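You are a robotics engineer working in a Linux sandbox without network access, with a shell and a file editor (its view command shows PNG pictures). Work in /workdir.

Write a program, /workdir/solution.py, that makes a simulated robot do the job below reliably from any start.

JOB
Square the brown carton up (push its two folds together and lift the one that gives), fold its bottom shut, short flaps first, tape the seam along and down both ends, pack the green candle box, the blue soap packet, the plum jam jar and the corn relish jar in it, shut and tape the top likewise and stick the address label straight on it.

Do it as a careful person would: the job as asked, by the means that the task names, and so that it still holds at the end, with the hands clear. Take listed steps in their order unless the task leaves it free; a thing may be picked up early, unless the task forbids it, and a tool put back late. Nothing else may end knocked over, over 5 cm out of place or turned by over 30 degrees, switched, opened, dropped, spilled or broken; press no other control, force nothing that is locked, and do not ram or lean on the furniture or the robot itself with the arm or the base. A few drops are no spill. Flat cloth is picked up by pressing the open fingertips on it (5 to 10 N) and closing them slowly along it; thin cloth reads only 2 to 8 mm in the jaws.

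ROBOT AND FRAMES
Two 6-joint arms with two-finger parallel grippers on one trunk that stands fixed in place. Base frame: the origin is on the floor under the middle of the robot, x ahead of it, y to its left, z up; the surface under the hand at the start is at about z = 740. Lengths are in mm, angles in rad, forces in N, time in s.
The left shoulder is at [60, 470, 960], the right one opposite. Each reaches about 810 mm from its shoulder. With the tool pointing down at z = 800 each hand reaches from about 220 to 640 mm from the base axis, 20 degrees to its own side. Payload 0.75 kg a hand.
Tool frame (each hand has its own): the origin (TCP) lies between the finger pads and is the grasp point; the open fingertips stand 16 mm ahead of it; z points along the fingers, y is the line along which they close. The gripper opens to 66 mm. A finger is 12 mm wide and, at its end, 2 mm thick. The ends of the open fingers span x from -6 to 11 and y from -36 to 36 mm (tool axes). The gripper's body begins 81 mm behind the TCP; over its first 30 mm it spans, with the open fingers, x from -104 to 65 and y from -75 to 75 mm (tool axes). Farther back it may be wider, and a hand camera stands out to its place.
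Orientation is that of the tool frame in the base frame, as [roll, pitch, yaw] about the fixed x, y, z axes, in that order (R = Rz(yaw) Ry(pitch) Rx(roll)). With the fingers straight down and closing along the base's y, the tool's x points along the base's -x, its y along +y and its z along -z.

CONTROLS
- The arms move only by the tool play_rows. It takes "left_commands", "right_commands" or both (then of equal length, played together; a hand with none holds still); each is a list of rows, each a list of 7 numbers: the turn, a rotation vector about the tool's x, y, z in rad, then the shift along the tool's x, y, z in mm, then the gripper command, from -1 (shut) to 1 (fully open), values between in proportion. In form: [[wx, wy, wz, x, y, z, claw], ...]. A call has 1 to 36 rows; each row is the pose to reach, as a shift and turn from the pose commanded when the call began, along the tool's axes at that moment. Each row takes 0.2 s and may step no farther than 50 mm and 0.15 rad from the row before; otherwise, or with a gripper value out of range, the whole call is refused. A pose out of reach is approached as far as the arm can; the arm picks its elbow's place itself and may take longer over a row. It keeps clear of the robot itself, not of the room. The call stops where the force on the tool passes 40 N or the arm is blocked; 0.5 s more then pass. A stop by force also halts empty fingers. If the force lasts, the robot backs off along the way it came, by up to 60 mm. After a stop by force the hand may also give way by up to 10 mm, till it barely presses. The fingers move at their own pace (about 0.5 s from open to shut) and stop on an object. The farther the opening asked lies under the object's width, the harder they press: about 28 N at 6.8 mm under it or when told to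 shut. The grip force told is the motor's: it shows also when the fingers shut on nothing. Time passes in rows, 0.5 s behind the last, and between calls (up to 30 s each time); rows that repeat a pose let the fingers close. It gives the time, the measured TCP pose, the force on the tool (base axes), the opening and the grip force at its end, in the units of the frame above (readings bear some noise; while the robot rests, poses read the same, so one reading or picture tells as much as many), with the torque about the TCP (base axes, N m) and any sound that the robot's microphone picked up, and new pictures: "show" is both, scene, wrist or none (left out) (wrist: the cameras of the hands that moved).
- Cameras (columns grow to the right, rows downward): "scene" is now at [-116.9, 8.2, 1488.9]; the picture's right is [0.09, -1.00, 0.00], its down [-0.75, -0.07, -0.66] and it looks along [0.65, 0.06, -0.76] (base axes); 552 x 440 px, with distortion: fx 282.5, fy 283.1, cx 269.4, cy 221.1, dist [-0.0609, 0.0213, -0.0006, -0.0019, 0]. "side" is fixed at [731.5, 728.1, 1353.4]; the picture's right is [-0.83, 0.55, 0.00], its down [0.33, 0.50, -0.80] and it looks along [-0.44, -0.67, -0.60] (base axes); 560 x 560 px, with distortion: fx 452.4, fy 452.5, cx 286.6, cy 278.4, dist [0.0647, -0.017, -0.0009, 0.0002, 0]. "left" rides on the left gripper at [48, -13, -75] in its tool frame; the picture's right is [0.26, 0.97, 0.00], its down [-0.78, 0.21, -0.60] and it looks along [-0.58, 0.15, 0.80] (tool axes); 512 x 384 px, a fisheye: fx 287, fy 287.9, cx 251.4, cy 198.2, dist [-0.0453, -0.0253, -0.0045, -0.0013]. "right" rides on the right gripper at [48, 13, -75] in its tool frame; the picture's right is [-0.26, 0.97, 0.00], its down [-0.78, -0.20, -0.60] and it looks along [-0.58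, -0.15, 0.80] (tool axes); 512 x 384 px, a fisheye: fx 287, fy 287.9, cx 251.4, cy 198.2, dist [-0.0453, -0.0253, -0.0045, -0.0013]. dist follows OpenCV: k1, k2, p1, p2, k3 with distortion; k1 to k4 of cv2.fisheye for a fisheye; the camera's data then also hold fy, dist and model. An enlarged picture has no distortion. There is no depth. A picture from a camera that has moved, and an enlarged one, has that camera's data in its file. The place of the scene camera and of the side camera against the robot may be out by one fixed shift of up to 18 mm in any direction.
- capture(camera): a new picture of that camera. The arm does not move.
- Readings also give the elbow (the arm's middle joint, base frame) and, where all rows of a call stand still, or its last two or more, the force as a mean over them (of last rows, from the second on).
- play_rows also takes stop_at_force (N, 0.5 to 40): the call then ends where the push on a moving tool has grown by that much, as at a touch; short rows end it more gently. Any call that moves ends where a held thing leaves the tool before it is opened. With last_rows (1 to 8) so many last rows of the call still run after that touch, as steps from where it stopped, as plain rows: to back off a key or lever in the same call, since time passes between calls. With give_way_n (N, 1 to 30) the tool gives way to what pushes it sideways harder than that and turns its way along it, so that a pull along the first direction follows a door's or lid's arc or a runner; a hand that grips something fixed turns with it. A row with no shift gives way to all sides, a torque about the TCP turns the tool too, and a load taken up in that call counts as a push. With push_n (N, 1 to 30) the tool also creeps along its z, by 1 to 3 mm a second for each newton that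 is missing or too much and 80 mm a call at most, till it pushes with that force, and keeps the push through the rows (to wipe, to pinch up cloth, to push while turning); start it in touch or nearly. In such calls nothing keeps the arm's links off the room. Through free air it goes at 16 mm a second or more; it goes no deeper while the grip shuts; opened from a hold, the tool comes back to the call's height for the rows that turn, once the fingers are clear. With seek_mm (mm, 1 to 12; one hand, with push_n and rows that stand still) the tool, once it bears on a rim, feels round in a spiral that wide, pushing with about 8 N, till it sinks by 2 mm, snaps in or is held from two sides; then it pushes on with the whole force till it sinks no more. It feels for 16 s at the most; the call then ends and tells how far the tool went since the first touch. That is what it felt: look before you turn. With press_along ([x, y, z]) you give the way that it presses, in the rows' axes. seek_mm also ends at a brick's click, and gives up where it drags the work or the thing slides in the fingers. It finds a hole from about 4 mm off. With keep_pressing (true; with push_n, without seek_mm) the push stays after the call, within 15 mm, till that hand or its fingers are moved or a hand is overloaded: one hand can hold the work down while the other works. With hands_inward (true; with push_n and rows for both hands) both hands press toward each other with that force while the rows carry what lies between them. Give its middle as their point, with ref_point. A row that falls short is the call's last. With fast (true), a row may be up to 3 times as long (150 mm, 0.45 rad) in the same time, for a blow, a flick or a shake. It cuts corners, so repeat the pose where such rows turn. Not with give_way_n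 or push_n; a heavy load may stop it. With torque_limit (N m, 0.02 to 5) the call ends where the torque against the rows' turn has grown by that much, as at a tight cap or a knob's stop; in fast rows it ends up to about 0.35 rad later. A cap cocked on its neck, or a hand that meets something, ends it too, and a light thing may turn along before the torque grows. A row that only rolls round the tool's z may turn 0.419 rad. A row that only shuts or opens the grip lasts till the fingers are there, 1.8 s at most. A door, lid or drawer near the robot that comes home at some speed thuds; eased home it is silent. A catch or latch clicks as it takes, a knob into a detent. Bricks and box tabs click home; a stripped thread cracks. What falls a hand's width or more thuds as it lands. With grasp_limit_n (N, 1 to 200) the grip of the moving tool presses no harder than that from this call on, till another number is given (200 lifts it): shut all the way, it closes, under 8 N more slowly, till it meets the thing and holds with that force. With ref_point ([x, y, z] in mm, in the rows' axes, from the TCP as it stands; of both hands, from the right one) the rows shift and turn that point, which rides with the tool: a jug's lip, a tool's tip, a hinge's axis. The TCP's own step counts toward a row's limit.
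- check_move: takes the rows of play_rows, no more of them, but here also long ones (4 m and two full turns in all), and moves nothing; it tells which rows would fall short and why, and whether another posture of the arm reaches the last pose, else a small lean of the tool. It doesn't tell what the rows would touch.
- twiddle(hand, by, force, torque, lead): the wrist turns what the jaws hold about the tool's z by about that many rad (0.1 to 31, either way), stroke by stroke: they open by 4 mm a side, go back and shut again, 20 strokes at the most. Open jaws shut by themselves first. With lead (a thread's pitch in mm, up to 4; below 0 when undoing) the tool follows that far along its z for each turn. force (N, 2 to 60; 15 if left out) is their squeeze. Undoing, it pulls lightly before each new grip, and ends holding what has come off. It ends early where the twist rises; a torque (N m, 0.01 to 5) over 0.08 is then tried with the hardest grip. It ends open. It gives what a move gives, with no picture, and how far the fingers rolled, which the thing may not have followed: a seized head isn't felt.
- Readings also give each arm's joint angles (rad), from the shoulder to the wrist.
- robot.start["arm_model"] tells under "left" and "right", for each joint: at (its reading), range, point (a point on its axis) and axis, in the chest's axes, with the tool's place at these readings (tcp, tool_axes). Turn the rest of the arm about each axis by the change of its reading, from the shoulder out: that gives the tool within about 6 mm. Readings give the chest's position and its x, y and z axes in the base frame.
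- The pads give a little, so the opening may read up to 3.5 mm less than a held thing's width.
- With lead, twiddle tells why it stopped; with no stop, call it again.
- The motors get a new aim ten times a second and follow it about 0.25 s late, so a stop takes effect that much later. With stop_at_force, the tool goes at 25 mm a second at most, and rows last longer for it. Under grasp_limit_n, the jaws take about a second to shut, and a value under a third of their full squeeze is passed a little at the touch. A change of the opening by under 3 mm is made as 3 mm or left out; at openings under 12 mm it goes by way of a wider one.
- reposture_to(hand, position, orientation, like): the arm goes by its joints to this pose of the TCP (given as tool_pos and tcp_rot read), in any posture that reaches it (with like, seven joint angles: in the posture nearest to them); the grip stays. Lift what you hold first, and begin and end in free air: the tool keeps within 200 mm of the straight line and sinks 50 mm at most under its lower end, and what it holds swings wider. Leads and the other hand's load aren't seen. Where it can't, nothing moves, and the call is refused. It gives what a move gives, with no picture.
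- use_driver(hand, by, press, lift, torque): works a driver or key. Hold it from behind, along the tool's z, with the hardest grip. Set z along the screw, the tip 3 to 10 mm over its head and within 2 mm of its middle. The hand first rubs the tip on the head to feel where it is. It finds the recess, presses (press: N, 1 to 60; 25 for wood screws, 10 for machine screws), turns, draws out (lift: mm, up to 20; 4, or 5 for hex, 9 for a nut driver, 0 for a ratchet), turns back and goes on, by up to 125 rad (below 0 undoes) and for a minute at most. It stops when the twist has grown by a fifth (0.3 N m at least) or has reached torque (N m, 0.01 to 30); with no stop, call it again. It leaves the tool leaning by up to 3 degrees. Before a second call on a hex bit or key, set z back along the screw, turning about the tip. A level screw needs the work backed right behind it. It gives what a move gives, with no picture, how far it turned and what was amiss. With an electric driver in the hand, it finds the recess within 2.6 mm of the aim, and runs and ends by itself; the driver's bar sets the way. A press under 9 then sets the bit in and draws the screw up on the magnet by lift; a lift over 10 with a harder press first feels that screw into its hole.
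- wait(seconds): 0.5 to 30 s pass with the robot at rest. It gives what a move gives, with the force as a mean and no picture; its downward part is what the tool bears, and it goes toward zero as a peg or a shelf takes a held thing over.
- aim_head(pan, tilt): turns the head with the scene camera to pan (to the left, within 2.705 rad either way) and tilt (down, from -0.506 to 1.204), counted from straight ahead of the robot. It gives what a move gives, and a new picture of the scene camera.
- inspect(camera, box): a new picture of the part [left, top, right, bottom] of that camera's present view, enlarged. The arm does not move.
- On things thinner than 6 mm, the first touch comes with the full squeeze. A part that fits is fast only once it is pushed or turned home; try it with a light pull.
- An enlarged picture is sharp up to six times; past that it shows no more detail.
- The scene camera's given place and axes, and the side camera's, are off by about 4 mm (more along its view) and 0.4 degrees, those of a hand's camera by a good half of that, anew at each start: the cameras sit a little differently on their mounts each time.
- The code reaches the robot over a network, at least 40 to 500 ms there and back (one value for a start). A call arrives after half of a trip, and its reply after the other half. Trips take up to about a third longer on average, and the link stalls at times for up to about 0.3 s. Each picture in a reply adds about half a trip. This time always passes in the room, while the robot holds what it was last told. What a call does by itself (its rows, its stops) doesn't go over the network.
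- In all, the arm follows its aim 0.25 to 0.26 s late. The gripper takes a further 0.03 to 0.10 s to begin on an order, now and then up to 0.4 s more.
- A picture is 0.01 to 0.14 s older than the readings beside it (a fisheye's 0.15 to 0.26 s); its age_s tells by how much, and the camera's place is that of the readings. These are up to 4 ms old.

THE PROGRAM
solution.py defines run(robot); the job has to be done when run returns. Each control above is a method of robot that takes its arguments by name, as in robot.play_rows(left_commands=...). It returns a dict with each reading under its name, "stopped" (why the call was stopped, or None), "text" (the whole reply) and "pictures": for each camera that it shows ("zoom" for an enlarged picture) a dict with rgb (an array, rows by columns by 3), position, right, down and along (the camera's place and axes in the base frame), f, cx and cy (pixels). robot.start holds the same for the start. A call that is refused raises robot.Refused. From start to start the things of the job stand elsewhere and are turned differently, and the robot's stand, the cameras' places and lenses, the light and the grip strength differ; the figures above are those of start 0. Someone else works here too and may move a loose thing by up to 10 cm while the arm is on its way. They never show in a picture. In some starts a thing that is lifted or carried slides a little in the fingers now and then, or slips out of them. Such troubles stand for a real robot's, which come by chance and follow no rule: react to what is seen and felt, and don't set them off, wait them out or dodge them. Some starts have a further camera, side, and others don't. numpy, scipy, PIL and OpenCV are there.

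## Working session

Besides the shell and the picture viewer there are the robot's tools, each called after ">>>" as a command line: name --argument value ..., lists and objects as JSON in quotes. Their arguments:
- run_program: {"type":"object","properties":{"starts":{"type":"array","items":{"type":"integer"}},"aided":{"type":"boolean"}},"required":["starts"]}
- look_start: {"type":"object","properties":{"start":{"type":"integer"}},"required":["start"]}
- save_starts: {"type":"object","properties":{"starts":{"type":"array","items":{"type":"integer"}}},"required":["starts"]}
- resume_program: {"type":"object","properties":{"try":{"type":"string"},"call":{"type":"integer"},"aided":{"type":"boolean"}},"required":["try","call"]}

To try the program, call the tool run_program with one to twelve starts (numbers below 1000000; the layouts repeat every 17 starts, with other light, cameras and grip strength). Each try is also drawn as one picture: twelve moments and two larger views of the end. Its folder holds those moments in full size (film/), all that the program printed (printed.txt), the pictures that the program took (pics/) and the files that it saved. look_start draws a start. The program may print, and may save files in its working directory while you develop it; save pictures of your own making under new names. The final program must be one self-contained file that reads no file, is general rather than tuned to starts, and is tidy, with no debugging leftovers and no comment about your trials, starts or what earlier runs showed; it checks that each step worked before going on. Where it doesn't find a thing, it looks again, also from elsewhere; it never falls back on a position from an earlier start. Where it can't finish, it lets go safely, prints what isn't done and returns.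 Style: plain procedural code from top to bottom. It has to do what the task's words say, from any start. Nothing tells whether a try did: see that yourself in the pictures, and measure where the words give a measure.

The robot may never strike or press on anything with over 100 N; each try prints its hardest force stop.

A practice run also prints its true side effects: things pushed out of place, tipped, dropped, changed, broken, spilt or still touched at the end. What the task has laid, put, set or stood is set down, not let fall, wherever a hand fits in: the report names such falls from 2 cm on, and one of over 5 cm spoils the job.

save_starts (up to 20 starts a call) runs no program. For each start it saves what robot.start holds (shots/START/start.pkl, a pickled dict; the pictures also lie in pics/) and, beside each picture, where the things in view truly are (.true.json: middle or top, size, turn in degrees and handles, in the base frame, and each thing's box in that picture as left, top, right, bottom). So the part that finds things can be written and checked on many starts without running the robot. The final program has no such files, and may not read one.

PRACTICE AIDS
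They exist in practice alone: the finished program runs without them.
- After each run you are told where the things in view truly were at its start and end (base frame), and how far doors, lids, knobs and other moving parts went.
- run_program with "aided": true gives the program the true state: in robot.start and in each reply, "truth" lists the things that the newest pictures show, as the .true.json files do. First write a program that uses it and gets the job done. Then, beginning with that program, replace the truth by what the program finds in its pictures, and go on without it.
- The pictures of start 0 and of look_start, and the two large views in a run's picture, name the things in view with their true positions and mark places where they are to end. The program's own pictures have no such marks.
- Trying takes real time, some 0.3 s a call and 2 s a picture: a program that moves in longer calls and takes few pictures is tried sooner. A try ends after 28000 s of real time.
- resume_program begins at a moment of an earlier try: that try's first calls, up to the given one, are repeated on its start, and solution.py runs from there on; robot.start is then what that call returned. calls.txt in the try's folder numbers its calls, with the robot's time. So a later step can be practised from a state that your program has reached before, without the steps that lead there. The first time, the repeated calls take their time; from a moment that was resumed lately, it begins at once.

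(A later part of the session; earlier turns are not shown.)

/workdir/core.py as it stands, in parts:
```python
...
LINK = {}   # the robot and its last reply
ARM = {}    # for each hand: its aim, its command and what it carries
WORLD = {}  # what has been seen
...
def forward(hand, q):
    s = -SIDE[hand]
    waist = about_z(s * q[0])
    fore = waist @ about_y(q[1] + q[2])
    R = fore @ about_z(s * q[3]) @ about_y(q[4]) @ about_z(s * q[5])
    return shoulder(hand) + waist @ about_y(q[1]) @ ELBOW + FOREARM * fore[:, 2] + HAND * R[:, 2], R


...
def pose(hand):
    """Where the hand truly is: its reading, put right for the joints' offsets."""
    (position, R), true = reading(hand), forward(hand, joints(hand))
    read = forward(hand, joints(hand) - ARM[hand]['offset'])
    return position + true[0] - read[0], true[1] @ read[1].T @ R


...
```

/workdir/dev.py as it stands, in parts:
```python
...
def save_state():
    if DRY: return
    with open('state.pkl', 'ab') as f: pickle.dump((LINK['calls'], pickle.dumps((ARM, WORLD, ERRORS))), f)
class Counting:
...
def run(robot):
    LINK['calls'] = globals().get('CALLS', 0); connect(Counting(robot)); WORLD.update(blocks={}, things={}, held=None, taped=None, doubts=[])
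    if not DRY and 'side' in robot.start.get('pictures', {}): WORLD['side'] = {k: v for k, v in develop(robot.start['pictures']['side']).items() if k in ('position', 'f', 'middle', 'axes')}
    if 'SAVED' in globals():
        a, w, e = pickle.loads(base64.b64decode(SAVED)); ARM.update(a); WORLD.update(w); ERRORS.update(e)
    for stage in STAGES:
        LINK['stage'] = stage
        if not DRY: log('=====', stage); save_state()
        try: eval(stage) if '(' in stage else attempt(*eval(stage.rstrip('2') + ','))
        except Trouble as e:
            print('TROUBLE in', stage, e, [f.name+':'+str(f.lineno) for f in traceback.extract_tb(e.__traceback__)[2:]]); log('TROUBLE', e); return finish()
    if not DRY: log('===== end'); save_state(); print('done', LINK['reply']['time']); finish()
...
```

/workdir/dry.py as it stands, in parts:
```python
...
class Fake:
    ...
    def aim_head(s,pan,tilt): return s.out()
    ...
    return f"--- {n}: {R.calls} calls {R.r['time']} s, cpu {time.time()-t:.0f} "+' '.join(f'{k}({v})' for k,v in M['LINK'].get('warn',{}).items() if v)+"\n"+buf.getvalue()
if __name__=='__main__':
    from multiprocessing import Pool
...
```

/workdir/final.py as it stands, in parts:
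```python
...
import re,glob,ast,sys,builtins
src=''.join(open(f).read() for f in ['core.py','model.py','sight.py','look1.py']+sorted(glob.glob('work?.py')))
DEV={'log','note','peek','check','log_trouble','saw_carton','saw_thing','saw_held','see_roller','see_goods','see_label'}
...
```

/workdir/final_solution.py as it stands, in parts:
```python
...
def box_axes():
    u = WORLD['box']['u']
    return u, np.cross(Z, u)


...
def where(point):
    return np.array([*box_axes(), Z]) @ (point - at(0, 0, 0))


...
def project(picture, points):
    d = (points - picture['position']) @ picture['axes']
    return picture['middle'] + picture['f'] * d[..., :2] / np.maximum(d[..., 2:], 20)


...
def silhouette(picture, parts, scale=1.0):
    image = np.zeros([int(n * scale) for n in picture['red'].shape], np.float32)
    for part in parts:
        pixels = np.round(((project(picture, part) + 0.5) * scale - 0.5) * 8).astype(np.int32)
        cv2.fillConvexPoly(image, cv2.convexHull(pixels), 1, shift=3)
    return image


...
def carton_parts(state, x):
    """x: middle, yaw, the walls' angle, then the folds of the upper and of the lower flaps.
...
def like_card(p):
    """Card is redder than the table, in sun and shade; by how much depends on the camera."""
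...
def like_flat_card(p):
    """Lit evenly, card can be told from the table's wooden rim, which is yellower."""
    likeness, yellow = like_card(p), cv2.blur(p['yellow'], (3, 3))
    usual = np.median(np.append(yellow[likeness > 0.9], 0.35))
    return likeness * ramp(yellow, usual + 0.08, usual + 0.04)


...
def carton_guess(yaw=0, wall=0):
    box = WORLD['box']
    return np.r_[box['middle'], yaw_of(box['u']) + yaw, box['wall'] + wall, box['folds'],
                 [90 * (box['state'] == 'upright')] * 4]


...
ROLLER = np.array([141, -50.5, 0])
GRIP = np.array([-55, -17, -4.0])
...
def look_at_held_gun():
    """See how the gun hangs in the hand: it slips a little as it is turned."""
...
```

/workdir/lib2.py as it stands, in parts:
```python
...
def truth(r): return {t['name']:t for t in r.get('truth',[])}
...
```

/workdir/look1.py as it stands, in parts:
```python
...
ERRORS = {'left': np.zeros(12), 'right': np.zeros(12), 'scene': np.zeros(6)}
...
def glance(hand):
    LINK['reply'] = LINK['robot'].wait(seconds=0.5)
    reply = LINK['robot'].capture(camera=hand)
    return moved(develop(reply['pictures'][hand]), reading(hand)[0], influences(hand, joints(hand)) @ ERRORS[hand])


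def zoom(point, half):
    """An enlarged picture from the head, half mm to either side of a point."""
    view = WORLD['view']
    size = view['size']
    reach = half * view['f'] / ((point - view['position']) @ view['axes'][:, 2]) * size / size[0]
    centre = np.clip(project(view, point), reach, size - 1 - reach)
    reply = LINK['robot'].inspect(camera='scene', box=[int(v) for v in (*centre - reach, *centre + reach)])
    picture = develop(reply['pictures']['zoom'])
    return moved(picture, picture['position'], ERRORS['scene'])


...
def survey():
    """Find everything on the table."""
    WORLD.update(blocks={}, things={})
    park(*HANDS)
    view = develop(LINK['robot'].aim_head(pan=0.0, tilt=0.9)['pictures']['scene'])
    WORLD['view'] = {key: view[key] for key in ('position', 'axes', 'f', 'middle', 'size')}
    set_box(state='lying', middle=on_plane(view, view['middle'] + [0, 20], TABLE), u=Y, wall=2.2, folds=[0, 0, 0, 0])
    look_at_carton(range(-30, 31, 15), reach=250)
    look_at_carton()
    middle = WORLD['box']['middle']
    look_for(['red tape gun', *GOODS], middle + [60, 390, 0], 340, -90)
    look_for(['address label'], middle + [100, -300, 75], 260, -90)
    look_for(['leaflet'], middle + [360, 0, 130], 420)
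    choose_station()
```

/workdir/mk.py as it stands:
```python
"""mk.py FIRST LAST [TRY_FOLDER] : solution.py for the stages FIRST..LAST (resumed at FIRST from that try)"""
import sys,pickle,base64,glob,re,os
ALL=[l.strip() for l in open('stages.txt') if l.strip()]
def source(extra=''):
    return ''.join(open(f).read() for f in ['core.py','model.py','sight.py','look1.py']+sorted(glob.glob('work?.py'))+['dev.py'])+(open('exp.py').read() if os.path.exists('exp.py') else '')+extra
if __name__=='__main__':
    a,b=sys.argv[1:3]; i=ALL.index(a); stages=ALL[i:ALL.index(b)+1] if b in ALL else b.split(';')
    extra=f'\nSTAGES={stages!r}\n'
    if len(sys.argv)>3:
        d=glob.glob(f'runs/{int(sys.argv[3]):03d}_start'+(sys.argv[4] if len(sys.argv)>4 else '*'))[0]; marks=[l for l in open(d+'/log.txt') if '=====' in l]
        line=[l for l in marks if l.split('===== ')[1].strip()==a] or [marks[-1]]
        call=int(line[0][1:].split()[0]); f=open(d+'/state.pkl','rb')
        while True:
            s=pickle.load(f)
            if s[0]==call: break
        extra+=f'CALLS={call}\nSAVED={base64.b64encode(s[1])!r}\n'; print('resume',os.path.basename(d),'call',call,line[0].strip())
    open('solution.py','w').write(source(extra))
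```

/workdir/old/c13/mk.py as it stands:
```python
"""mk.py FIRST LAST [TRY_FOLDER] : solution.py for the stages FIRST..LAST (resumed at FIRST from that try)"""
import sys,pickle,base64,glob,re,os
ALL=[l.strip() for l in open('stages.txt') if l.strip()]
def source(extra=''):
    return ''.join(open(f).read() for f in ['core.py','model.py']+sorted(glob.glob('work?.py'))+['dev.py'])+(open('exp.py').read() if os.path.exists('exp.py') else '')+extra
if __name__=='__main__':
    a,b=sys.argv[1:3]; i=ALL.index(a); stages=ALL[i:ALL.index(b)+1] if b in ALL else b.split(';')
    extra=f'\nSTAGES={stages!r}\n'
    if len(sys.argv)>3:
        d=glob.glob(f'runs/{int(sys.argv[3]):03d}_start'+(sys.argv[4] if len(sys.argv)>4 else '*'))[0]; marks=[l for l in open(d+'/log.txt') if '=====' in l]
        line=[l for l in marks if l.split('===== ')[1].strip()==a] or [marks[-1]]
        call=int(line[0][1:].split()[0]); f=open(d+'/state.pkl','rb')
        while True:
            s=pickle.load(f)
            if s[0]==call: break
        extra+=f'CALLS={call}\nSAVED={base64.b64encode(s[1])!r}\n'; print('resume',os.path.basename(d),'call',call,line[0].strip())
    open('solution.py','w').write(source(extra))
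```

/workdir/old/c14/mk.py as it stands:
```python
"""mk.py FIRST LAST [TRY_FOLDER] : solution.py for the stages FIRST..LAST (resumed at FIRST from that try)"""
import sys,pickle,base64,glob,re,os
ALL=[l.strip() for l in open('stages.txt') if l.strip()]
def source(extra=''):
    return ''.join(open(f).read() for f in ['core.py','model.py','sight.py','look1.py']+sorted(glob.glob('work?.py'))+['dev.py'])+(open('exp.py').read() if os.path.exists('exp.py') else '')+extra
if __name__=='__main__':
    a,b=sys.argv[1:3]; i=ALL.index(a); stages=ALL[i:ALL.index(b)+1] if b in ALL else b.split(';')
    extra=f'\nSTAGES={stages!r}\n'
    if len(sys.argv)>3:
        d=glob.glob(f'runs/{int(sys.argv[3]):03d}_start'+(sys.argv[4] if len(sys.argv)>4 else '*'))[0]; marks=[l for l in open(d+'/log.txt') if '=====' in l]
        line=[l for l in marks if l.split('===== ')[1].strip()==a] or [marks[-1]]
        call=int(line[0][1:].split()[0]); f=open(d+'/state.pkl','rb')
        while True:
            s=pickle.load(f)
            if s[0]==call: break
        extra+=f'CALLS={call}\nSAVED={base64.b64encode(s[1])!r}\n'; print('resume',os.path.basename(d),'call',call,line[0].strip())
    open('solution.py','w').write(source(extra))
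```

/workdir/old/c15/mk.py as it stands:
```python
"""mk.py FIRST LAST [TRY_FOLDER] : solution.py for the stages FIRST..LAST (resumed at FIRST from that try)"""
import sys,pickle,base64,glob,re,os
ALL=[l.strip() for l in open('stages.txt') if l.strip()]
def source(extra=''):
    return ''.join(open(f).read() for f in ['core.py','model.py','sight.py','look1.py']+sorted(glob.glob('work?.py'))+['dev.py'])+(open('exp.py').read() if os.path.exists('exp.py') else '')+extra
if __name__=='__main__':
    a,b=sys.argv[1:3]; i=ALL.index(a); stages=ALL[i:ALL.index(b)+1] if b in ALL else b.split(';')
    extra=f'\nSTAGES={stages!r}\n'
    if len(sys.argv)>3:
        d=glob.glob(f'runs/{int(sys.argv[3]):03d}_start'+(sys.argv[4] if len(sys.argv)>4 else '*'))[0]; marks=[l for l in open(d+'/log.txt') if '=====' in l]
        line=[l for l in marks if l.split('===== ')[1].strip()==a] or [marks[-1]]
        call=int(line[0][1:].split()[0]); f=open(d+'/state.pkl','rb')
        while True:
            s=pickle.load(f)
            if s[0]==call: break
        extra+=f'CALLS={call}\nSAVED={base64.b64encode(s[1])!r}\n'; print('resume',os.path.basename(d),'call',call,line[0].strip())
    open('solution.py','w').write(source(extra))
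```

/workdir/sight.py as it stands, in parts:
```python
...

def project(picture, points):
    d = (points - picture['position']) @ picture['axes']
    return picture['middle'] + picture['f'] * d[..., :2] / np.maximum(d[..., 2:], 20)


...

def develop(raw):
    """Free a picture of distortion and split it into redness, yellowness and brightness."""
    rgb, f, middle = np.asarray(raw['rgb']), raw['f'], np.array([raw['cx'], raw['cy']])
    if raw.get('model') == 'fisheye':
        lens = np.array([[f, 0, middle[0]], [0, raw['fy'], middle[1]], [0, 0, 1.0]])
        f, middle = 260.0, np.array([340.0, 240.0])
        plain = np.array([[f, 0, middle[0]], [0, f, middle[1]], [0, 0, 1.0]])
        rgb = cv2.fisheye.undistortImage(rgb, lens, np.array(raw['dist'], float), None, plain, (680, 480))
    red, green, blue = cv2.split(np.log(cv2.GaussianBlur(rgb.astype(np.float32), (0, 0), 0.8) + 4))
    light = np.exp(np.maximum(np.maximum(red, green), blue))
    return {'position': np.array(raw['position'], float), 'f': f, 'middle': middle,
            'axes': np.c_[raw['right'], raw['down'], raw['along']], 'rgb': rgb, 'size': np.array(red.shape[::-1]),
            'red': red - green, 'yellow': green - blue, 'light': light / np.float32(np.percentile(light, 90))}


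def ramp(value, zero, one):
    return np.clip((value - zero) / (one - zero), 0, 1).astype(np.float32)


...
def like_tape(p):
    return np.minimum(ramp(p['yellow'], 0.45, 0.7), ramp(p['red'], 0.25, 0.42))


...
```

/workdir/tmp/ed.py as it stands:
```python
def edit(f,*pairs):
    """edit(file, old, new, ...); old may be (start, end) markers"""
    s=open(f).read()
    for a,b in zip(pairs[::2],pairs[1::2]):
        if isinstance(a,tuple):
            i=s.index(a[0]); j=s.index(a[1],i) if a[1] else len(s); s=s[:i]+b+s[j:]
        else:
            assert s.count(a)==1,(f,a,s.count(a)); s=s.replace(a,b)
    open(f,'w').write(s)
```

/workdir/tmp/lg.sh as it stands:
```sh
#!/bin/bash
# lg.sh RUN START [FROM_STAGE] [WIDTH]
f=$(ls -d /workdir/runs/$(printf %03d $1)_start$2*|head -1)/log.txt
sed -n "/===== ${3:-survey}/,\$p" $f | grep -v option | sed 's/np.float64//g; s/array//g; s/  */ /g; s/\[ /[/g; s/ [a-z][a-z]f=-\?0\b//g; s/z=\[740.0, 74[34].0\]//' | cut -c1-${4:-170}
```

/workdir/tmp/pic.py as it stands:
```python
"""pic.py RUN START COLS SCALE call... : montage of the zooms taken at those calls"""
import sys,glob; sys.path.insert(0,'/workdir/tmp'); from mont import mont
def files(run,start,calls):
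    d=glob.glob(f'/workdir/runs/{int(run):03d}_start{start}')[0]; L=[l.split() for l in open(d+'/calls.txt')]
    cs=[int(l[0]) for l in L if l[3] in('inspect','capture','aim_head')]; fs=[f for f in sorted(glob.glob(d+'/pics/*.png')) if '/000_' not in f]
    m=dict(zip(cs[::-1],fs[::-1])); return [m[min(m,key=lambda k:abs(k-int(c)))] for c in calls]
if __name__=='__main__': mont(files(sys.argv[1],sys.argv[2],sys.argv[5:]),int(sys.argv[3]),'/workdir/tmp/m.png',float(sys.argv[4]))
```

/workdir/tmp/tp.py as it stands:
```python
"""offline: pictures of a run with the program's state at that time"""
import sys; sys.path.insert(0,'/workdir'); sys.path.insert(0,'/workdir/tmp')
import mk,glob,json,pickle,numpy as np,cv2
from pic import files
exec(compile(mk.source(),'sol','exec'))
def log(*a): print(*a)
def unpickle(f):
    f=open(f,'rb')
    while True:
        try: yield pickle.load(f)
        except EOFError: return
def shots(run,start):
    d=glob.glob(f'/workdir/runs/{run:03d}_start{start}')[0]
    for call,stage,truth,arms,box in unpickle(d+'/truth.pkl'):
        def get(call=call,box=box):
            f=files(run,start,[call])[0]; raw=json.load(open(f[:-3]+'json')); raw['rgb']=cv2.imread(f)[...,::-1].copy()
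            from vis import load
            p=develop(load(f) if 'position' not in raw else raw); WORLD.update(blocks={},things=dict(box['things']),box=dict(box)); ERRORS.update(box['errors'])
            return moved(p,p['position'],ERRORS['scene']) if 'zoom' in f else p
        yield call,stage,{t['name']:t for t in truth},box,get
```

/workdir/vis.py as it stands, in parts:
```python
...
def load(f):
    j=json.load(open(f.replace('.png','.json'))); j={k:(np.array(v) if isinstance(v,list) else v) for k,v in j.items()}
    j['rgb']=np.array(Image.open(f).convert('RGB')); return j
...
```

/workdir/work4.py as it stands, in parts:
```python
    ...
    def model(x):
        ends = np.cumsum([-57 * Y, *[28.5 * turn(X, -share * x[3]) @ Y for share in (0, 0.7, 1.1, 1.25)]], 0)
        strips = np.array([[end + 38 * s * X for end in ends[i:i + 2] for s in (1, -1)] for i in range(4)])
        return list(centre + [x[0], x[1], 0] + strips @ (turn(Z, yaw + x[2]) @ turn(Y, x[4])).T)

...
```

```bash
cd /workdir && tmp/lg.sh 90 27 turn_for_taping 180 | head -22; grep "slide\|drag" runs/090_start27/log.txt; grep "saw tape" runs/090_start27/log.txt; echo; tmp/lg.sh 90 33 turn_for_taping 180 | head -48; grep "option: " runs/090_start33/log.txt | head
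```

```text
[197 385.7] ===== turn_for_taping
[199 391.1] look [384. 16.] yaw 31 wall 89 m 0.93 err [-7. -3. -1. 1.] lbf=92 rbf=94
[206 400.6] look [391. 4.] yaw 33 wall 88 m 0.93 err [-7. -3. -1. 1.] lbf=92 rbf=93
[206 400.6] ===== seal
[206 400.6] ===== fold_long_flaps()
[209 411.7] look [391. 4.] yaw 33 wall 88 m 0.91 err [-6. -3. -1. 1.] lbf=92 rbf=93
[214 421.8] folded l: e=[1.6 0.2 9. ] F=[0. 1. 7.] gap=0 r: e=[10.2 -4.4 10.1] F=[3. -1. 6.] gap=0
[215 421.8] true [400. 4.] yaw 35 wall 89 bbf=90 fbf=88 lbf=92 rbf=93
[218 427.7] holding l: e=[2.1 -0.5 7.4] F=[2. -1. 5.] gap=0 r: e=[1.7 3.3 15. ] F=[4. 4. 7.] gap=66
[220 429.7] look [392. 3.] yaw 34 wall 90 m 0.94 err [-7. -3. -1. 1.] bbf=90 fbf=90 lbf=92 rbf=93
[220 429.7] marks [12606. 11941.]
[220 429.7] ===== take_gun()
[224 445.7] saw tape [618. 262. -93.] m 0.69 err [-2. -10. 1.]
[230 462.1] gun up l: e=[2. 2. -16.5] F=[0. -0. -8.] gap=22 r: e=[1.6 3. 15. ] F=[4. 4. 8.] gap=66
[230 462.1] ===== tape_near_end()
[231 467.9] roller [-162. 24. 13.] lag [2, 2, 13] F [-3, -6, 5] 21.8 
[237 473.8] held [2. -6. 8. -1. -1. 0.] m 0.59 roller [-171. -9. -19.] err c [-8. 4. -4.] h [-8. 6. -4.]
[241 477.3] held [3. -6. 8. -1. -0. 0.] m 0.62 roller [-166. 0. -20.] err c [-8. 3. -5.] h [-8. 5. -5.]
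[242 480.2] roller [-140. 0. -52.] lag [0, 0, -3] F [2, 6, 6] 21.8 
[243 480.2] !! ['heard: rip, rip']
[243 483.2] roller [-93. 4. -18.] lag [10, -5, 0] F [5, 0, 9] 25.1 heard: rip, rip
[244 483.2] !! ['heard: rip']
[58 133.8]    option: slide green candle box [419.9 251. ] [362.6 251. ] 7.0 [2, 35]
[68 148.6]    option: slide corn relish jar [335.3 147. ] [485.3 297. ] 85.0 [-10, 34]
[71 160.3]    option: drag [ 2.1 47.2  0. ]
[83 176.3] dragged l: e=[ 0.1 -0.5 -2.6] F=[-1. -0. -3.] gap=66 r: e=[ 0.1 -6.9  0.3] F=[-4. -7.  9.] gap=49
[6 8.4]    saw tape [636. 264. -95.] m 0.70
[48 118.0]    saw tape [618. 264. -95.] m 0.62
[224 445.7]    saw tape [618. 262. -93.] m 0.69 err [ -2. -10.   1.]
[305 591.4]    saw tape [273.  -1. -89.] m 0.34
[327 632.6]    saw tape [ 304. -117. -167.] m 0.05
[328 632.6]    saw tape [ 271. -200.  -90.] m 0.33
[349 674.0]    saw tape [ 271. -204.  -91.] m 0.36

[166 299.8] ===== turn_for_taping
[168 304.5] look [339. 12.] yaw 33 wall 89 m 0.91 err [-5. -3. -0. 1.] lbf=101 rbf=100
[177 314.7] look [359. 9.] yaw 39 wall 88 m 0.85 err [-6. -3. -0. 1.] lbf=101 rbf=100
[177 314.7] ===== seal
[177 314.7] ===== fold_long_flaps()
[180 327.0] look [360. 9.] yaw 39 wall 89 m 0.86 err [-5. -3. -0. 1.] lbf=101 rbf=100
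[185 336.1] folded l: e=[1.1 -2.1 8.6] F=[1. 0. 8.] gap=0 r: e=[2.5 0.1 8.5] F=[-0. 0. 7.] gap=0
[186 336.1] true [368. 14.] yaw 40 wall 89 bbf=90 fbf=90 lbf=101 rbf=91
[188 340.3] holding l: e=[1.3 -2.4 8.5] F=[1. 1. 7.] gap=0 r: e=[-1. 1.6 13.5] F=[4. 5. 7.] gap=66
[190 342.4] look [361. 13.] yaw 39 wall 90 m 0.90 err [-6. -3. -1. 1.] bbf=90 fbf=90 lbf=101 rbf=91
[190 342.4] marks [12418. 11976.]
[190 342.4] ===== take_gun()
[194 354.9] saw tape [593. 482. -95.] m 0.57 err [8. -8. -0.]
[200 369.6] gun up l: e=[-2.1 0.1 -13.1] F=[0. -0. -7.] gap=22 r: e=[-1.3 1.5 13.5] F=[4. 4. 8.] gap=66
[200 369.6] ===== tape_near_end()
[201 376.2] roller [-166. 20. 23.] lag [5, -1, 2] F [-2, -5, 6] 21.8 
[208 382.1] held [2. -3. 1. -1. 3. 1.] m 0.69 roller [-166. 8. -20.] err c [-7. 2. -8.] h [-8. 2. -8.]
[213 385.9] held [1. -3. 1. -1. 3. 1.] m 0.67 roller [-166. -0. -17.] err c [-8. 2. -8.] h [-8. 3. -8.]
[214 388.4] roller [-140. -2. -53.] lag [1, 1, -1] F [3, 6, 6] 21.8 
[215 388.4] !! ['heard: rip, rip']
[215 391.3] roller [-96. 2. -16.] lag [10, -4, -2] F [5, 0, 9] 24.4 heard: rip, rip
[216 391.3] !! ['heard: rip']
[216 395.2] roller [-117. -1. 27.] lag [2, -2, -3] F [4, 5, 6] 21.8 heard: rip
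[216 395.2] ===== tape_along()
[217 395.2] look [362. 12.] yaw 39 wall 89 m 0.87 err [-5. -4. -1. 1.] bbf=90 fbf=91 lbf=101 rbf=95
[220 397.3] held [5. -3. -1. -0. -1. 0.] m 0.58 roller [-114. -13. 22.] err c [-8. 3. -7.] h [-9. 3. -6.]
[223 399.3] held [5. -3. -1. 1. -0. -0.] m 0.56 roller [-114. 1. 26.] err c [-8. 4. -7.] h [-9. 3. -7.]
[223 399.3] give 2.36
[224 400.6] roller [-112. 2. 19.] lag [1, 1, 3] F [-2, -2, 4] 21.8 
[225 401.5] roller [-113. 1. 18.] lag [1, 1, 0] F [1, 1, 2] 21.8 
[226 402.4] roller [-114. 1. 14.] lag [2, 1, 0] F [1, 1, 2] 21.8 
[227 403.2] roller [-114. 2. 11.] lag [2, 0, -1] F [0, 1, 2] 21.8 
[228 404.1] roller [-113. 1. 8.] lag [2, 0, -1] F [0, 1, 1] 21.8 
[229 405.0] roller [-114. -0. 7.] lag [3, 0, -5] F [0, 2, -1] 21.8 
[230 405.8] roller [-114. -1. 7.] lag [3, -1, -9] F [1, -1, -2] 21.8 
[231 406.7] roller [-114. -2. 7.] lag [3, -2, -13] F [1, 0, -4] 21.8 
[232 406.7] !! ['heard: rip']
[232 408.5] roller [-81. -1. 8.] lag [0, -2, -14] F [3, 5, 1] 21.8 heard: rip
[233 408.5] !! ['heard: rip']
[234 414.2] roller [-1. -3. 10.] lag [1, -3, -16] F [2, 5, 1] 21.8 
[235 414.2] !! ['heard: snap']
[235 418.1] roller [121. -2. 7.] lag [-2, -2, -13] F [0, -3, -3] 21.8 heard: snap
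[235 418.1] ===== tape_far_end()
[236 418.1] look [362. 11.] yaw 39 wall 90 m 0.78 err [-6. -3. -1. 1.] bbf=90 fbf=91 lbf=101 rbf=95
[238 425.3] look [362. 11.] yaw 39 wall 90 m 0.81 err [-6. -3. -1. 1.] bbf=90 fbf=91 lbf=101 rbf=95
[244 435.8] roller [159. 2. 24.] lag [-2, -1, -1] F [3, -4, 4] 21.8 
[248 440.3] held [4. 1. -2. 2. -9. -0.] m 0.43 roller [155. -27. -3.] err c [-5. -1. -1.] h [-5. 1. -1.]
[251 442.7] held [3. 2. -2. 2. -9. -0.] m 0.46 roller [153. 0. 3.] err c [-3. -0. -1.] h [-3. 0. -2.]
[166 299.8]    option: yaw 38
```

```bash
cd /workdir && tmp/lg.sh 90 27 tape_along 180 | grep -v '!! ..heard' | sed -n '10,40p'; grep "option: check" runs/090_start27/log.txt | cut -c1-150; echo; tmp/lg.sh 90 33 tape_far_end 180 | grep -v '!! ..heard'| sed -n '7,26p'; grep "option: check" runs/090_start33/log.txt | cut -c1-150; export OMP_NUM_THREADS=1; python3 tmp/pic.py 90 28 3 0.8 57 67 69
```

```text
[258 500.0] roller [-113. -1. 12.] lag [2, -2, -6] F [1, 1, -2] 21.8 heard: rip
[259 501.1] roller [-113. -2. 12.] lag [2, -2, -10] F [1, 1, -5] 21.8 
[260 502.1] roller [-114. -3. 12.] lag [2, -3, -14] F [1, 1, -7] 21.8 
[261 503.1] roller [-115. -5. 12.] lag [3, -3, -17] F [0, 0, -9] 21.8 
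[262 504.9] roller [-84. -4. 12.] lag [3, -4, -18] F [1, 6, -1] 21.8 heard: rip
[264 511.0] roller [-6. -6. 12.] lag [3, -2, -18] F [1, 3, -2] 21.8 heard: rip, rip
[265 515.0] roller [117. -6. 10.] lag [2, 0, -16] F [1, -6, 0] 21.8 heard: rip, rip, rip
[265 515.0] ===== tape_far_end()
[266 515.0] look [391. 1.] yaw 34 wall 90 m 0.89 err [-7. -4. -1. 0.] bbf=90 fbf=90 lbf=94 rbf=93
[268 522.4] look [391. 1.] yaw 34 wall 90 m 0.88 err [-7. -3. -1. 1.] bbf=90 fbf=90 lbf=94 rbf=93
[273 532.4] roller [154. -3. 23.] lag [2, 3, 1] F [4, -6, 4] 21.8 
[278 538.4] held [15. 3. 7. 2. -5. 7.] m 0.39 roller [148. -12. -34.] err c [-18. -2. -12.] h [-18. 3. -1.]
[280 540.2] held [8. -0. 9. 2. -3. 0.] m 0.33 roller [158. 7. 26.] err c [-8. 0. -2.] h [-9. 1. -1.]
[281 543.1] roller [118. 1. -2.] lag [0, 0, -1] F [-6, 7, 7] 21.8 
[282 544.1] roller [118. 0. -2.] lag [0, -1, -1] F [-6, 7, 8] 21.8 
[283 546.9] roller [119. 2. -10.] lag [-1, -2, 0] F [-5, 7, 8] 21.8 
[284 547.9] roller [119. 2. -11.] lag [0, -2, 0] F [-7, 6, 7] 21.8 
[285 550.8] roller [119. 2. -14.] lag [-1, -2, -2] F [-6, 6, 6] 21.8 
[286 551.8] roller [119. 2. -15.] lag [-1, -2, -2] F [-6, 6, 7] 21.8 
[287 554.6] roller [121. 1. -16.] lag [-3, -2, -4] F [-6, 7, 6] 21.8 
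[288 555.6] roller [121. 1. -16.] lag [-3, -2, -4] F [-6, 6, 6] 21.8 
[289 558.3] roller [122. -3. -34.] lag [-6, -1, -9] F [2, -5, -2] 22.4 
[291 560.6] roller [149. 1. -57.] lag [1, 0, 1] F [5, -6, 2] 21.8 
[292 560.6] !! ['stopped in row 4 (left hand): the arm was blocked; the commanded pose is now the measured one']
[292 562.4] TROUBLE stopped in row 4 (left hand): the arm was blocked; the commanded pose is now the measured one seal:2130 tape_seam:1741 g:2262 tape_far_end:1688 aim_gun:1625 mov
[296 566.7] !! ['stopped in row 5 (left hand): the arm was blocked; the commanded pose is now the measured one']
[301 578.9] !! ["left hand out of reach, approached as far as the arm can: row 16 (row 16: the arm can't take that pose from this posture; short by 17.0 mm and 0.087 rad)", 'stoppe
[303 591.4] marks [7434. 6942.]
[304 591.4] look [393. 3.] yaw 34 wall 90 m 0.93 err [-7. -5. -1. -0.] 
[305 591.4] saw tape [273. -1. -89.] m 0.34
[305 591.4] saw candle [362. 248. -19.] m 0.49 err [-4. -5. -0.]

[252 445.2] roller [121. -3. 12.] lag [-3, -1, -10] F [-4, 5, 4] 21.8 heard: rip
[253 446.1] roller [120. -2. 12.] lag [-3, -1, -9] F [-5, 5, 3] 21.8 
[254 448.8] roller [137. -0. -5.] lag [-19, -7, -5] F [-11, 4, 7] 21.8 heard: rip
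[255 449.6] roller [137. -0. -5.] lag [-19, -7, -5] F [-11, 5, 6] 21.8 
[256 452.9] roller [136. -2. -54.] lag [-18, -7, -4] F [-5, -4, 0] 21.8 heard: rip, rip
[259 463.4] roller [124. 1. -39.] lag [-9, -3, -5] F [-6, 5, 5] 23.2 heard: snap
[260 466.5] roller [165. 31. 52.] lag [-2, -2, -2] F [-1, 1, 7] 22.9 
[262 467.9] ===== put_gun_back()
[262 467.9] TROUBLE the left hand cannot reach [502. 155. 1176.] seal:2130 tape_seam:1743 g:2262 put_gun_back:1714 choose:2203 choose:456
[266 472.6] ===== put_gun_back()
[272 490.4] marks [7544. 7161.]
[273 490.4] look [308. -23.] yaw 58 wall 91 m 0.80 err [-7. -4. -1. 1.] 
[274 490.4] saw tape [158. 384. -112.] m 0.27
[274 490.4] saw candle [448. 435. -91.] m 0.83 err [-2. -4. -3.]
[274 490.4] saw soap [396. 323. -161.] m 0.64 err [0. -3. 3.]
[274 490.4] saw jam [294. 480. -0.] m 0.55 err [-5. -6. 0.]
[274 490.4] saw relish [283. 367. -0.] m 0.83 err [-5. -6. 0.]
[275 490.4] saw tape [220. -38. -89.] m 0.59
[277 492.7] saw tape [338. 552. -170.] m 0.31
[277 492.7] saw candle [448. 435. -91.] m 0.80 err [-2. -4. -3.]
```

View /workdir/tmp/m.png

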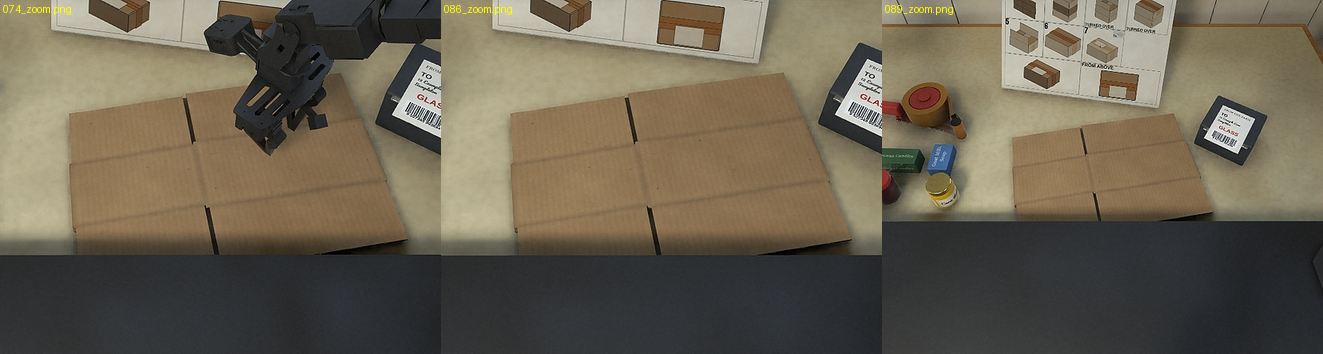

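```bash
cd /workdir && export OMP_NUM_THREADS=1 && cat > tmp/t4.py <<'E'
exec(open('/workdir/tmp/tp.py').read())
np.set_printoptions(precision=2)
for run,s in [(90,s) for s in (17,19,20,25,26,27,28,33)]+[(89,21),(89,22),(89,23),(84,1)]:
    S=[x for x in shots(run,s)]
    out=f'{s}: '
    L=open(glob.glob(f'runs/{run:03d}_start{s}')[0]+'/log.txt').read().split('\n'); looks=[int(l[1:].split()[0]) for l in L if ' look [' in l]
    for c in (looks[2],looks[4]):
        x=[x for x in S if x[0]==c][0]; p=x[4]()
        m=silhouette(p,carton_parts('lying',carton_guess()))>0; ok=p['light']>0.5
        hue=p['red']-p['yellow']/3
        for k in (m&ok,~m&ok): out+=str((100*np.array([np.median(p['red'][k]),np.median(p['yellow'][k]),np.median(hue[k])])).round().astype(int))
        out+=f" like {like_card(p)[m&ok].mean():.2f} flat {like_flat_card(p)[m&ok].mean():.2f} |"
    print(out)
E
python3 tmp/t4.py; ls shots | wc -l
```

```text
17: [23 32 12][ 9 22  2] like 0.98 flat 0.98 |[23 32 12][ 9 22  2] like 0.98 flat 0.98 |
19: [25 38 13][12 29  3] like 0.99 flat 0.98 |[25 38 13][12 29  3] like 0.99 flat 0.99 |
20: [26 35 14][13 25  4] like 1.00 flat 1.00 |[26 35 14][13 25  4] like 0.99 flat 0.99 |
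25: [22 32 11][ 9 24  2] like 0.99 flat 0.98 |[22 32 11][10 24  2] like 0.99 flat 0.98 |
26: [25 30 15][11 21  5] like 0.99 flat 0.99 |[25 30 15][12 21  5] like 0.99 flat 0.99 |
27: [25 35 14][13 27  4] like 0.99 flat 0.99 |[25 35 14][13 27  4] like 0.99 flat 0.99 |
28: [19 31  9][ 6 21 -1] like 0.77 flat 0.77 |[19 31  9][ 6 22 -1] like 0.00 flat 0.00 |
33: [24 36 12][10 25  2] like 0.99 flat 0.99 |[24 36 12][10 25  2] like 0.99 flat 0.99 |
21: [34 39 21][20 29 11] like 1.00 flat 1.00 |[34 39 21][20 29 11] like 1.00 flat 1.00 |
22: [26 34 14][12 25  4] like 0.99 flat 0.99 |[25 34 14][11 24  4] like 0.99 flat 0.99 |
23: [31 34 19][16 23  8] like 0.98 flat 0.98 |[31 34 19][16 23  8] like 0.97 flat 0.97 |
1: [26 36 14][13 27  5] like 0.82 flat 0.80 |[26 33 14][13 27  5] like 0.74 flat 0.73 |
17
```

```bash
cd /workdir && export OMP_NUM_THREADS=1 && cat > tmp/t5.py <<'E'
exec(open('/workdir/tmp/tp.py').read())
import re
def held_cases(runs):
  for run,s in runs:
    d=glob.glob(f'runs/{run:03d}_start{s}')[0]
    A={x[0]:x[3] for x in unpickle(d+'/truth.pkl')}; S={x[0]:x for x in shots(run,s)}
    for l in open(d+'/log.txt'):
        if ' held [' in l:
            c=int(l[1:].split()[0]); yield run,s,c,S[c],A[c],l
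if __name__=='__main__':
  ims=[]; _fit=fit
  for run,s,c,S,A,l in held_cases([(90,27),(90,33),(89,25),(90,17),(90,19),(90,20),(90,25)]):
    if S[1]!='tape_far_end' and 'far' not in S[1]: continue
    print(s,re.sub(' +',' ',l),end='')
    p=S[4](); zoom=lambda *a:p; pose=lambda h:forward(h,A[h][0]); gap=lambda h:22; WORLD['hold']=S[3]['hold']; saw_held=lambda *a:0
    def fit(pic,signs,model,*a):
        r=_fit(pic,signs,model,*a); im=pic['rgb'].copy(); e=np.repeat((signs*127+127).astype(np.uint8)[...,None],3,2)
        for part in model(np.array(r[0],float)): cv2.polylines(e,[cv2.convexHull(project(pic,part).astype(np.int32))],True,(0,255,0))
        ims.append(np.hstack([im,e]))
        return r
    look_at_held_gun()
  ims=[ims[i] for i in (0,1,2,4,7,9)]
  cv2.imwrite('tmp/m.png',cv2.resize(np.vstack([np.hstack(ims[i:i+2]) for i in (0,2,4)]),None,fx=.65,fy=.65)[...,::-1])
E
python3 tmp/t5.py
```

```text
27 [278 538.4] held [15. 3. 7. 2. -5. 7.] m 0.39 roller [148. -12. -34.] err c [-18. -2. -12.] h [-18. 3. -1.]
27 [280 540.2] held [ 8. -0. 9. 2. -3. 0.] m 0.33 roller [158. 7. 26.] err c [-8. 0. -2.] h [-9. 1. -1.]
33 [248 440.3] held [ 4. 1. -2. 2. -9. -0.] m 0.43 roller [155. -27. -3.] err c [-5. -1. -1.] h [-5. 1. -1.]
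33 [251 442.7] held [ 3. 2. -2. 2. -9. -0.] m 0.46 roller [153. 0. 3.] err c [-3. -0. -1.] h [-3. 0. -2.]
17 [321 611.6] held [10. 0. 8. 2. -2. 3.] m 0.23 roller [152. -7. -14.] err c [-6. 2. -7.] h [-6. 3. -2.]
17 [570 1141.2] held [ 6. -3. 5. 2. -5. -1.] m 0.32 roller [154. -4. 4.] err c [ 0. 1. -0.] h [-1. 2. -2.]
19 [244 458.1] held [20. 4. 10. 1. -1. 6.] m 0.35 roller [146. -7. -27.] err c [-12. 4. -12.] h [-9. 7. -1.]
20 [253 462.6] held [ 6. -1. 7. 1. -2. -1.] m 0.45 roller [153. -5. 1.] err c [-2. 1. -0.] h [-3. 2. -1.]
20 [256 464.6] held [10. 4. 6. 3. -3. 3.] m 0.37 roller [149. -3. -13.] err c [-7. 1. -7.] h [-6. 3. -1.]
20 [261 468.3] held [ 5. 1. 7. 2. -2. -1.] m 0.41 roller [156. 2. 18.] err c [-3. 1. -0.] h [-3. 2. -1.]
25 [255 539.2] held [15. 2. 8. 1. -1. 7.] m 0.29 roller [149. -7. -33.] err c [ -9. 6. -13.] h [-8. 9. -2.]
```

View /workdir/tmp/m.png

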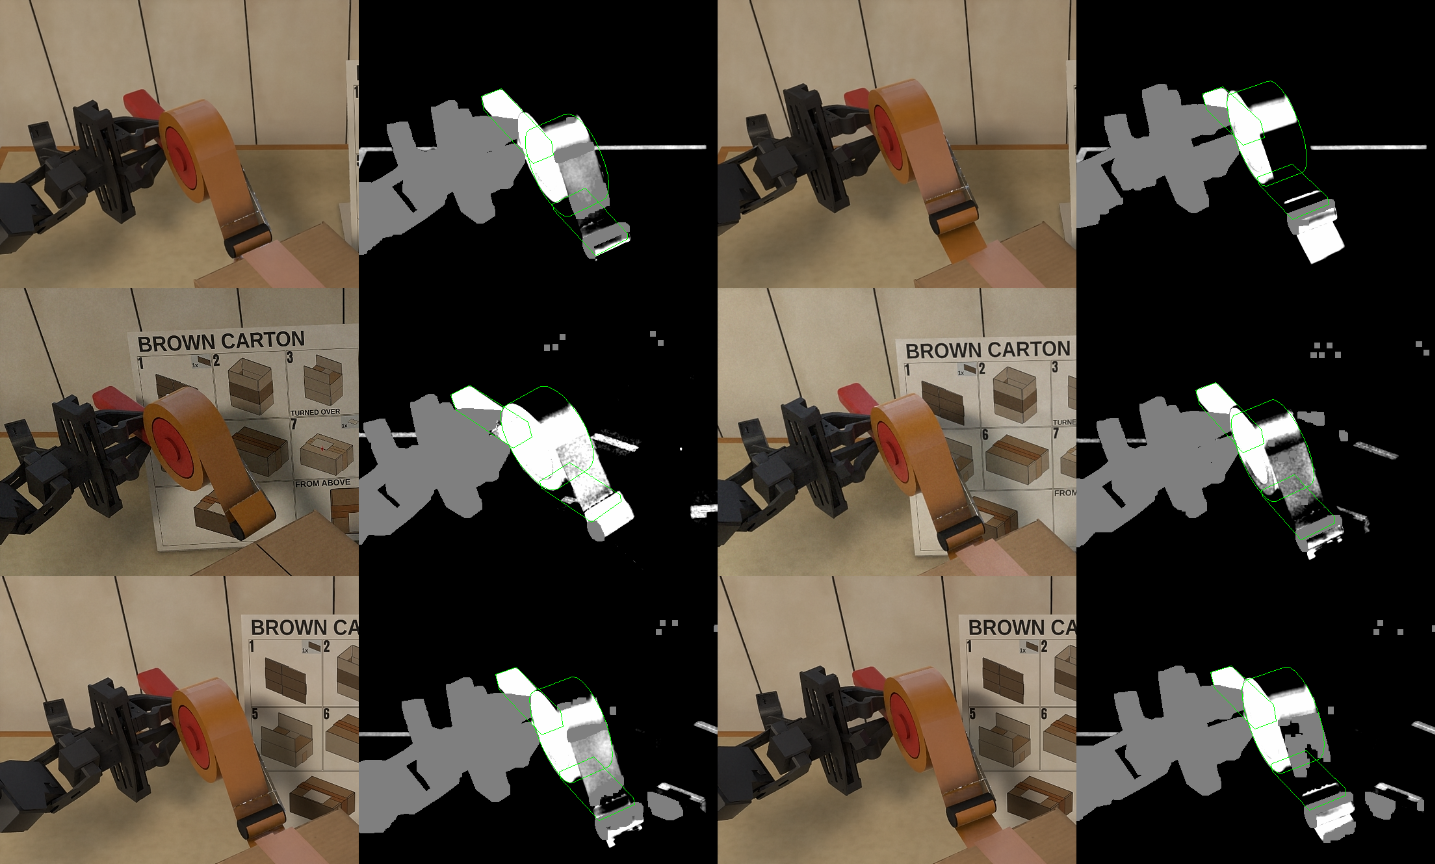

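```bash
cd /workdir && export OMP_NUM_THREADS=1 && mkdir -p old/c16a && cp *.py old/c16a/ && cat > tmp/e.py <<'E'
import sys; sys.path.insert(0,'tmp')
from ed import edit
edit('sight.py', ('def develop(raw):', "    rgb, f, middle"), '''def colour_cast(red, yellow):
    """Card is redder than the table by a fixed step; how far it is off its usual colour is the camera's doing."""
    hue = red - yellow / 3
    card = max(np.arange(0.02, 0.28, 0.01), key=lambda c: np.prod([np.mean(abs(hue - h) < 0.025) for h in (c, c - 0.1)]))
    return np.median(np.c_[red, yellow][abs(hue - card) < 0.03], 0) - [0.255, 0.345]


def develop(reply, camera):
    """Free a picture of distortion and colour cast, and split it into redness, yellowness and brightness."""
    raw = reply['pictures'][camera]
''',
"""    light = np.exp(np.maximum(np.maximum(red, green), blue))
""", """    red, yellow, light = red - green, green - blue, np.exp(np.maximum(np.maximum(red, green), blue))
    light /= np.percentile(light, 90)
    if camera not in CASTS:
        CASTS[camera] = colour_cast(red[light > 0.5], yellow[light > 0.5]).astype(np.float32)
""",
"'red': red - green, 'yellow': green - blue, 'light': light / np.float32(np.percentile(light, 90))}",
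"'red': red - CASTS[camera][0], 'yellow': yellow - CASTS[camera][1], 'light': light}",
"def project(picture, points):", "CASTS = {}\n\n\ndef project(picture, points):",
"    return np.minimum(ramp(p['yellow'], 0.45, 0.7), ramp(p['red'], 0.25, 0.42))",
'''    """Tape is orange, or pink where it glares."""
    orange = np.minimum(ramp(p['yellow'], 0.45, 0.7), ramp(p['red'], 0.25, 0.42))
    return np.maximum(orange, ramp(cv2.blur(p['red'] - p['yellow'] / 3, (3, 3)), 0.15, 0.19) * (p['light'] > 0.5))''')
edit('look1.py', "develop(reply['pictures'][hand])", "develop(reply, hand)", "develop(reply['pictures']['zoom'])", "develop(reply, 'zoom')",
"develop(LINK['robot'].aim_head(pan=0.0, tilt=0.9)['pictures']['scene'])", "develop(LINK['robot'].aim_head(pan=0.0, tilt=0.9), 'scene')")
edit('dev.py', "develop(robot.start['pictures']['side'])", "develop(robot.start, 'side')", "pickle.dumps((ARM, WORLD, ERRORS))", "pickle.dumps((ARM, {**WORLD, 'casts': CASTS}, ERRORS))", "ERRORS.update(e)", "ERRORS.update(e); CASTS.update(w.get('casts', {}))")
edit('tmp/tp.py', "p=develop(load(f) if 'position' not in raw else raw);", "cam=f.split('_')[-1][:-4]; p=develop({'pictures':{cam:load(f) if 'position' not in raw else raw}},cam);",
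"def shots(run,start):", """def shots(run,start):
    S=list(_shots(run,start)); CASTS.clear()
    for x in S[:18]:
        cam=files(run,start,[x[0]])[0].split('_')[-1][:-4]
        if cam not in CASTS: x[4]()
    return S
def _shots(run,start):""")
E
python3 tmp/e.py; cat > tmp/t6.py <<'E'
__name__='x'; exec(open('/workdir/tmp/t5.py').read())
import os
C=[]
for run,s,c,S,A,l in held_cases([(90,s) for s in (17,19,20,25,27,33)]+[(89,s) for s in (21,22,23,25)]+[(84,1)]):
    p=S[4](); p.pop('rgb'); C.append((run,s,c,S[1],S[2],S[3],A,p))
    if len(C)==1 or C[-2][:2]!=(run,s): print(s,{k:(100*v).round() for k,v in CASTS.items()})
pickle.dump(C,open('/tmp/held.pkl','wb')); print(len(C))
E
python3 tmp/t6.py
cat > tmp/t7.py <<'E'
exec(open('/workdir/tmp/tp.py').read())
C=pickle.load(open('/tmp/held.pkl','rb')); out={}
for run,s,c,stage,T,box,A,p in C:
    WORLD.update(box=box,hold=box['hold']); zoom=lambda *a:p; pose=lambda h:forward(h,A[h][0]); gap=lambda h:22
    if 'red tape gun' not in T: continue
    if (run,s)==globals().get('last') and c-lastc<30: WORLD['hold']=hold
    def saw_held(x,match,held):
        t=T['red tape gun']; q,R=pose('left'); P=lambda v:q+R@(x[:3]+held@(v-GRIP)); M=np.array([*box_axes(),Z])
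        ec,eh=M@(P(np.zeros(3))-t['centre']),M@(P(np.array([-93.3,-17.2,0]))-t['handles'][0]); a=where(P(ROLLER))
        k='back' if abs(a[1])>90 else 'near' if a[0]<-140 else 'top' if a[0]<0 else 'far'
        out.setdefault(k,[]).append((s,c,*(1.5*(ec-eh)),*ec,100*match,*x))
    look_at_held_gun(); last=(run,s); lastc=c; hold=WORLD['hold']
for k,v in out.items():
    v=np.array(v); print(k,len(v),'mean',v[:,2:].mean(0).round(1),'\n   sd',v[:,2:].std(0).round(1))
    if k in sys.argv: print(v.round().astype(int))
E
python3 tmp/t7.py far
```

```text
17 {'scene': array([-2., -1.], dtype=float32), 'zoom': array([-2., -2.], dtype=float32), 'left': array([-1., -2.], dtype=float32), 'right': array([6., 1.], dtype=float32)}
19 {'scene': array([-0.,  4.], dtype=float32), 'zoom': array([-0.,  3.], dtype=float32), 'left': array([2., 2.], dtype=float32), 'right': array([-1., -1.], dtype=float32)}
20 {'scene': array([1., 1.], dtype=float32), 'zoom': array([1., 0.], dtype=float32), 'left': array([-2.,  3.], dtype=float32), 'right': array([0., 2.], dtype=float32)}
25 {'scene': array([-3., -1.], dtype=float32), 'zoom': array([-3., -2.], dtype=float32), 'left': array([-2., -4.], dtype=float32), 'right': array([-4., -3.], dtype=float32)}
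27 {'scene': array([-0.,  1.], dtype=float32), 'zoom': array([0., 1.], dtype=float32), 'left': array([1., 3.], dtype=float32), 'right': array([-1.,  1.], dtype=float32)}
33 {'scene': array([-2.,  2.], dtype=float32), 'zoom': array([-1.,  2.], dtype=float32), 'left': array([-1., -0.], dtype=float32), 'right': array([1., 1.], dtype=float32)}
21 {'scene': array([9., 4.], dtype=float32), 'zoom': array([9., 5.], dtype=float32), 'left': array([-0., -2.], dtype=float32), 'right': array([-2., -1.], dtype=float32)}
22 {'scene': array([ 0., -0.], dtype=float32), 'zoom': array([ 0., -0.], dtype=float32), 'left': array([3., 1.], dtype=float32), 'right': array([2., 2.], dtype=float32)}
23 {'scene': array([ -9., -17.], dtype=float32), 'zoom': array([ 5., -1.], dtype=float32), 'left': array([3., 1.], dtype=float32), 'right': array([3., 0.], dtype=float32)}
25 {'scene': array([-3., -1.], dtype=float32), 'zoom': array([-3., -2.], dtype=float32), 'left': array([-2., -4.], dtype=float32), 'right': array([-5., -3.], dtype=float32)}
1 {'zoom': array([0., 2.], dtype=float32)}
103
near 33 mean [-0.6 -0.7  0.5 -2.4  3.4 -6.5 63.8  2.7 -1.8  4.2 -0.8  1.3  0.7] 
   sd [1.9 2.  0.8 4.4 2.6 3.2 9.3 1.8 2.9 3.6 1.1 3.1 1.5]
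top 28 mean [-1.2  1.4  0.7 -3.4  5.  -3.5 72.7  4.8 -1.8  2.6 -0.8 -1.7 -0.7] 
   sd [2.7 2.2 1.  4.1 2.1 3.  6.4 2.3 2.8 4.3 1.1 2.6 1.1]
far 30 mean [ 0.4 -2.5 -0.7 -1.8  2.  -2.  61.7  2.8  1.   2.8  1.7 -3.4  0.6] 
   sd [1.1 0.9 1.1 4.3 2.3 0.9 5.  2.6 2.3 5.9 0.4 2.9 0.6]
[[ 17 321   1  -1  -2  -1   1  -2  60   6  -2  10   2  -2   1]
 [ 17 570   1  -2  -2  -1   0  -3  67   6  -2   5   2  -5   1]
 [ 19 244  -1  -2  -2   0   3  -2  65  11  -1  15   2   0   0]
 [ 20 253   0  -2  -1  -1   1  -1  62   5  -1   8   2  -2   0]
 [ 20 256  -1  -2  -2  -2   1  -1  62   5   2   7   1  -2   0]
 [ 20 261   0  -2   0  -1   1  -1  55   4   1   8   1  -3   0]
 [ 25 255   0  -2  -1   3   5  -1  66   5  -3  13   1   1   1]
 [ 27 278   1  -2  -1  -7   0  -2  63   6  -1  10   1  -3   1]
 [ 27 280   0  -2  -1  -5  -1  -2  63   4   0  11   1  -3   0]
 [ 33 248   0  -3   0  -5  -1  -1  55   3   1  -2   2  -9   1]
 [ 33 251   0  -1  -1  -3  -1  -2  54   2   2  -2   2  -9   1]
 [ 21 248   1  -3   0  -4   5  -2  54   4   2   3   1  -6   1]
 [ 21 250   0  -4  -1  -3   3  -3  58   4   2   3   1  -6   2]
 [ 22 285   0  -3  -2  -1   2  -2  61   2   4  -5   2  -6   1]
 [ 22 288  -1  -4  -1   0   1  -2  65   2   4  -4   2  -6   1]
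 [ 22 290   0  -2  -2  -1   1  -3  64   3   6  -4   3  -6   1]
 [ 22 546  -1  -3  -1  -1   0  -2  60   2   4  -4   2  -3   1]
 [ 22 551   1  -3  -2   0   0  -1  55   1   4  -4   2  -3   1]
 [ 23 274   0  -3   0 -14   5  -3  56  -2   2  -3   1  -3   0]
 [ 23 505   1  -1   2 -10   6  -1  56   3   2  -5   2  -7  -1]
 [ 23 508   1  -2   2  -8   5  -3  59   2   2  -4   2  -7  -1]
 [ 23 511   0  -1   1 -10   5  -4  59   3   3  -4   2  -7   0]
 [ 25 261   1  -2   0   2   5  -1  67   1  -3   7   2  -2   1]
 [ 25 266   0  -4   0   3   5  -1  64   0  -3   7   2  -2   1]
 [ 25 270   0  -4  -1   4   4  -2  64   0  -3   8   1  -2   1]
 [ 25 288   5  -4  -1   4   4  -5  64   3   0   6   1  -4   2]
 [  1 300   1  -4   1   2   0  -2  74  -1   2   1   2   1   0]
 [  1 303   1  -3   0   3   0  -2  69   0   3   1   2   1   1]
 [  1 545   0  -3   0   1   0  -1  67   0   1   1   1   1   0]
 [  1 547   1  -4  -1   2  -1  -3  65   0   2   2   2   1   1]]
back 12 mean [-7.  -0.   2.2 -4.8  4.3 -2.1 67.   4.7  0.1  1.7  0.5 -1.   1. ] 
   sd [3.7 1.6 1.  4.3 2.4 1.1 4.7 3.3 1.3 6.2 0.8 3.4 1.2]
```

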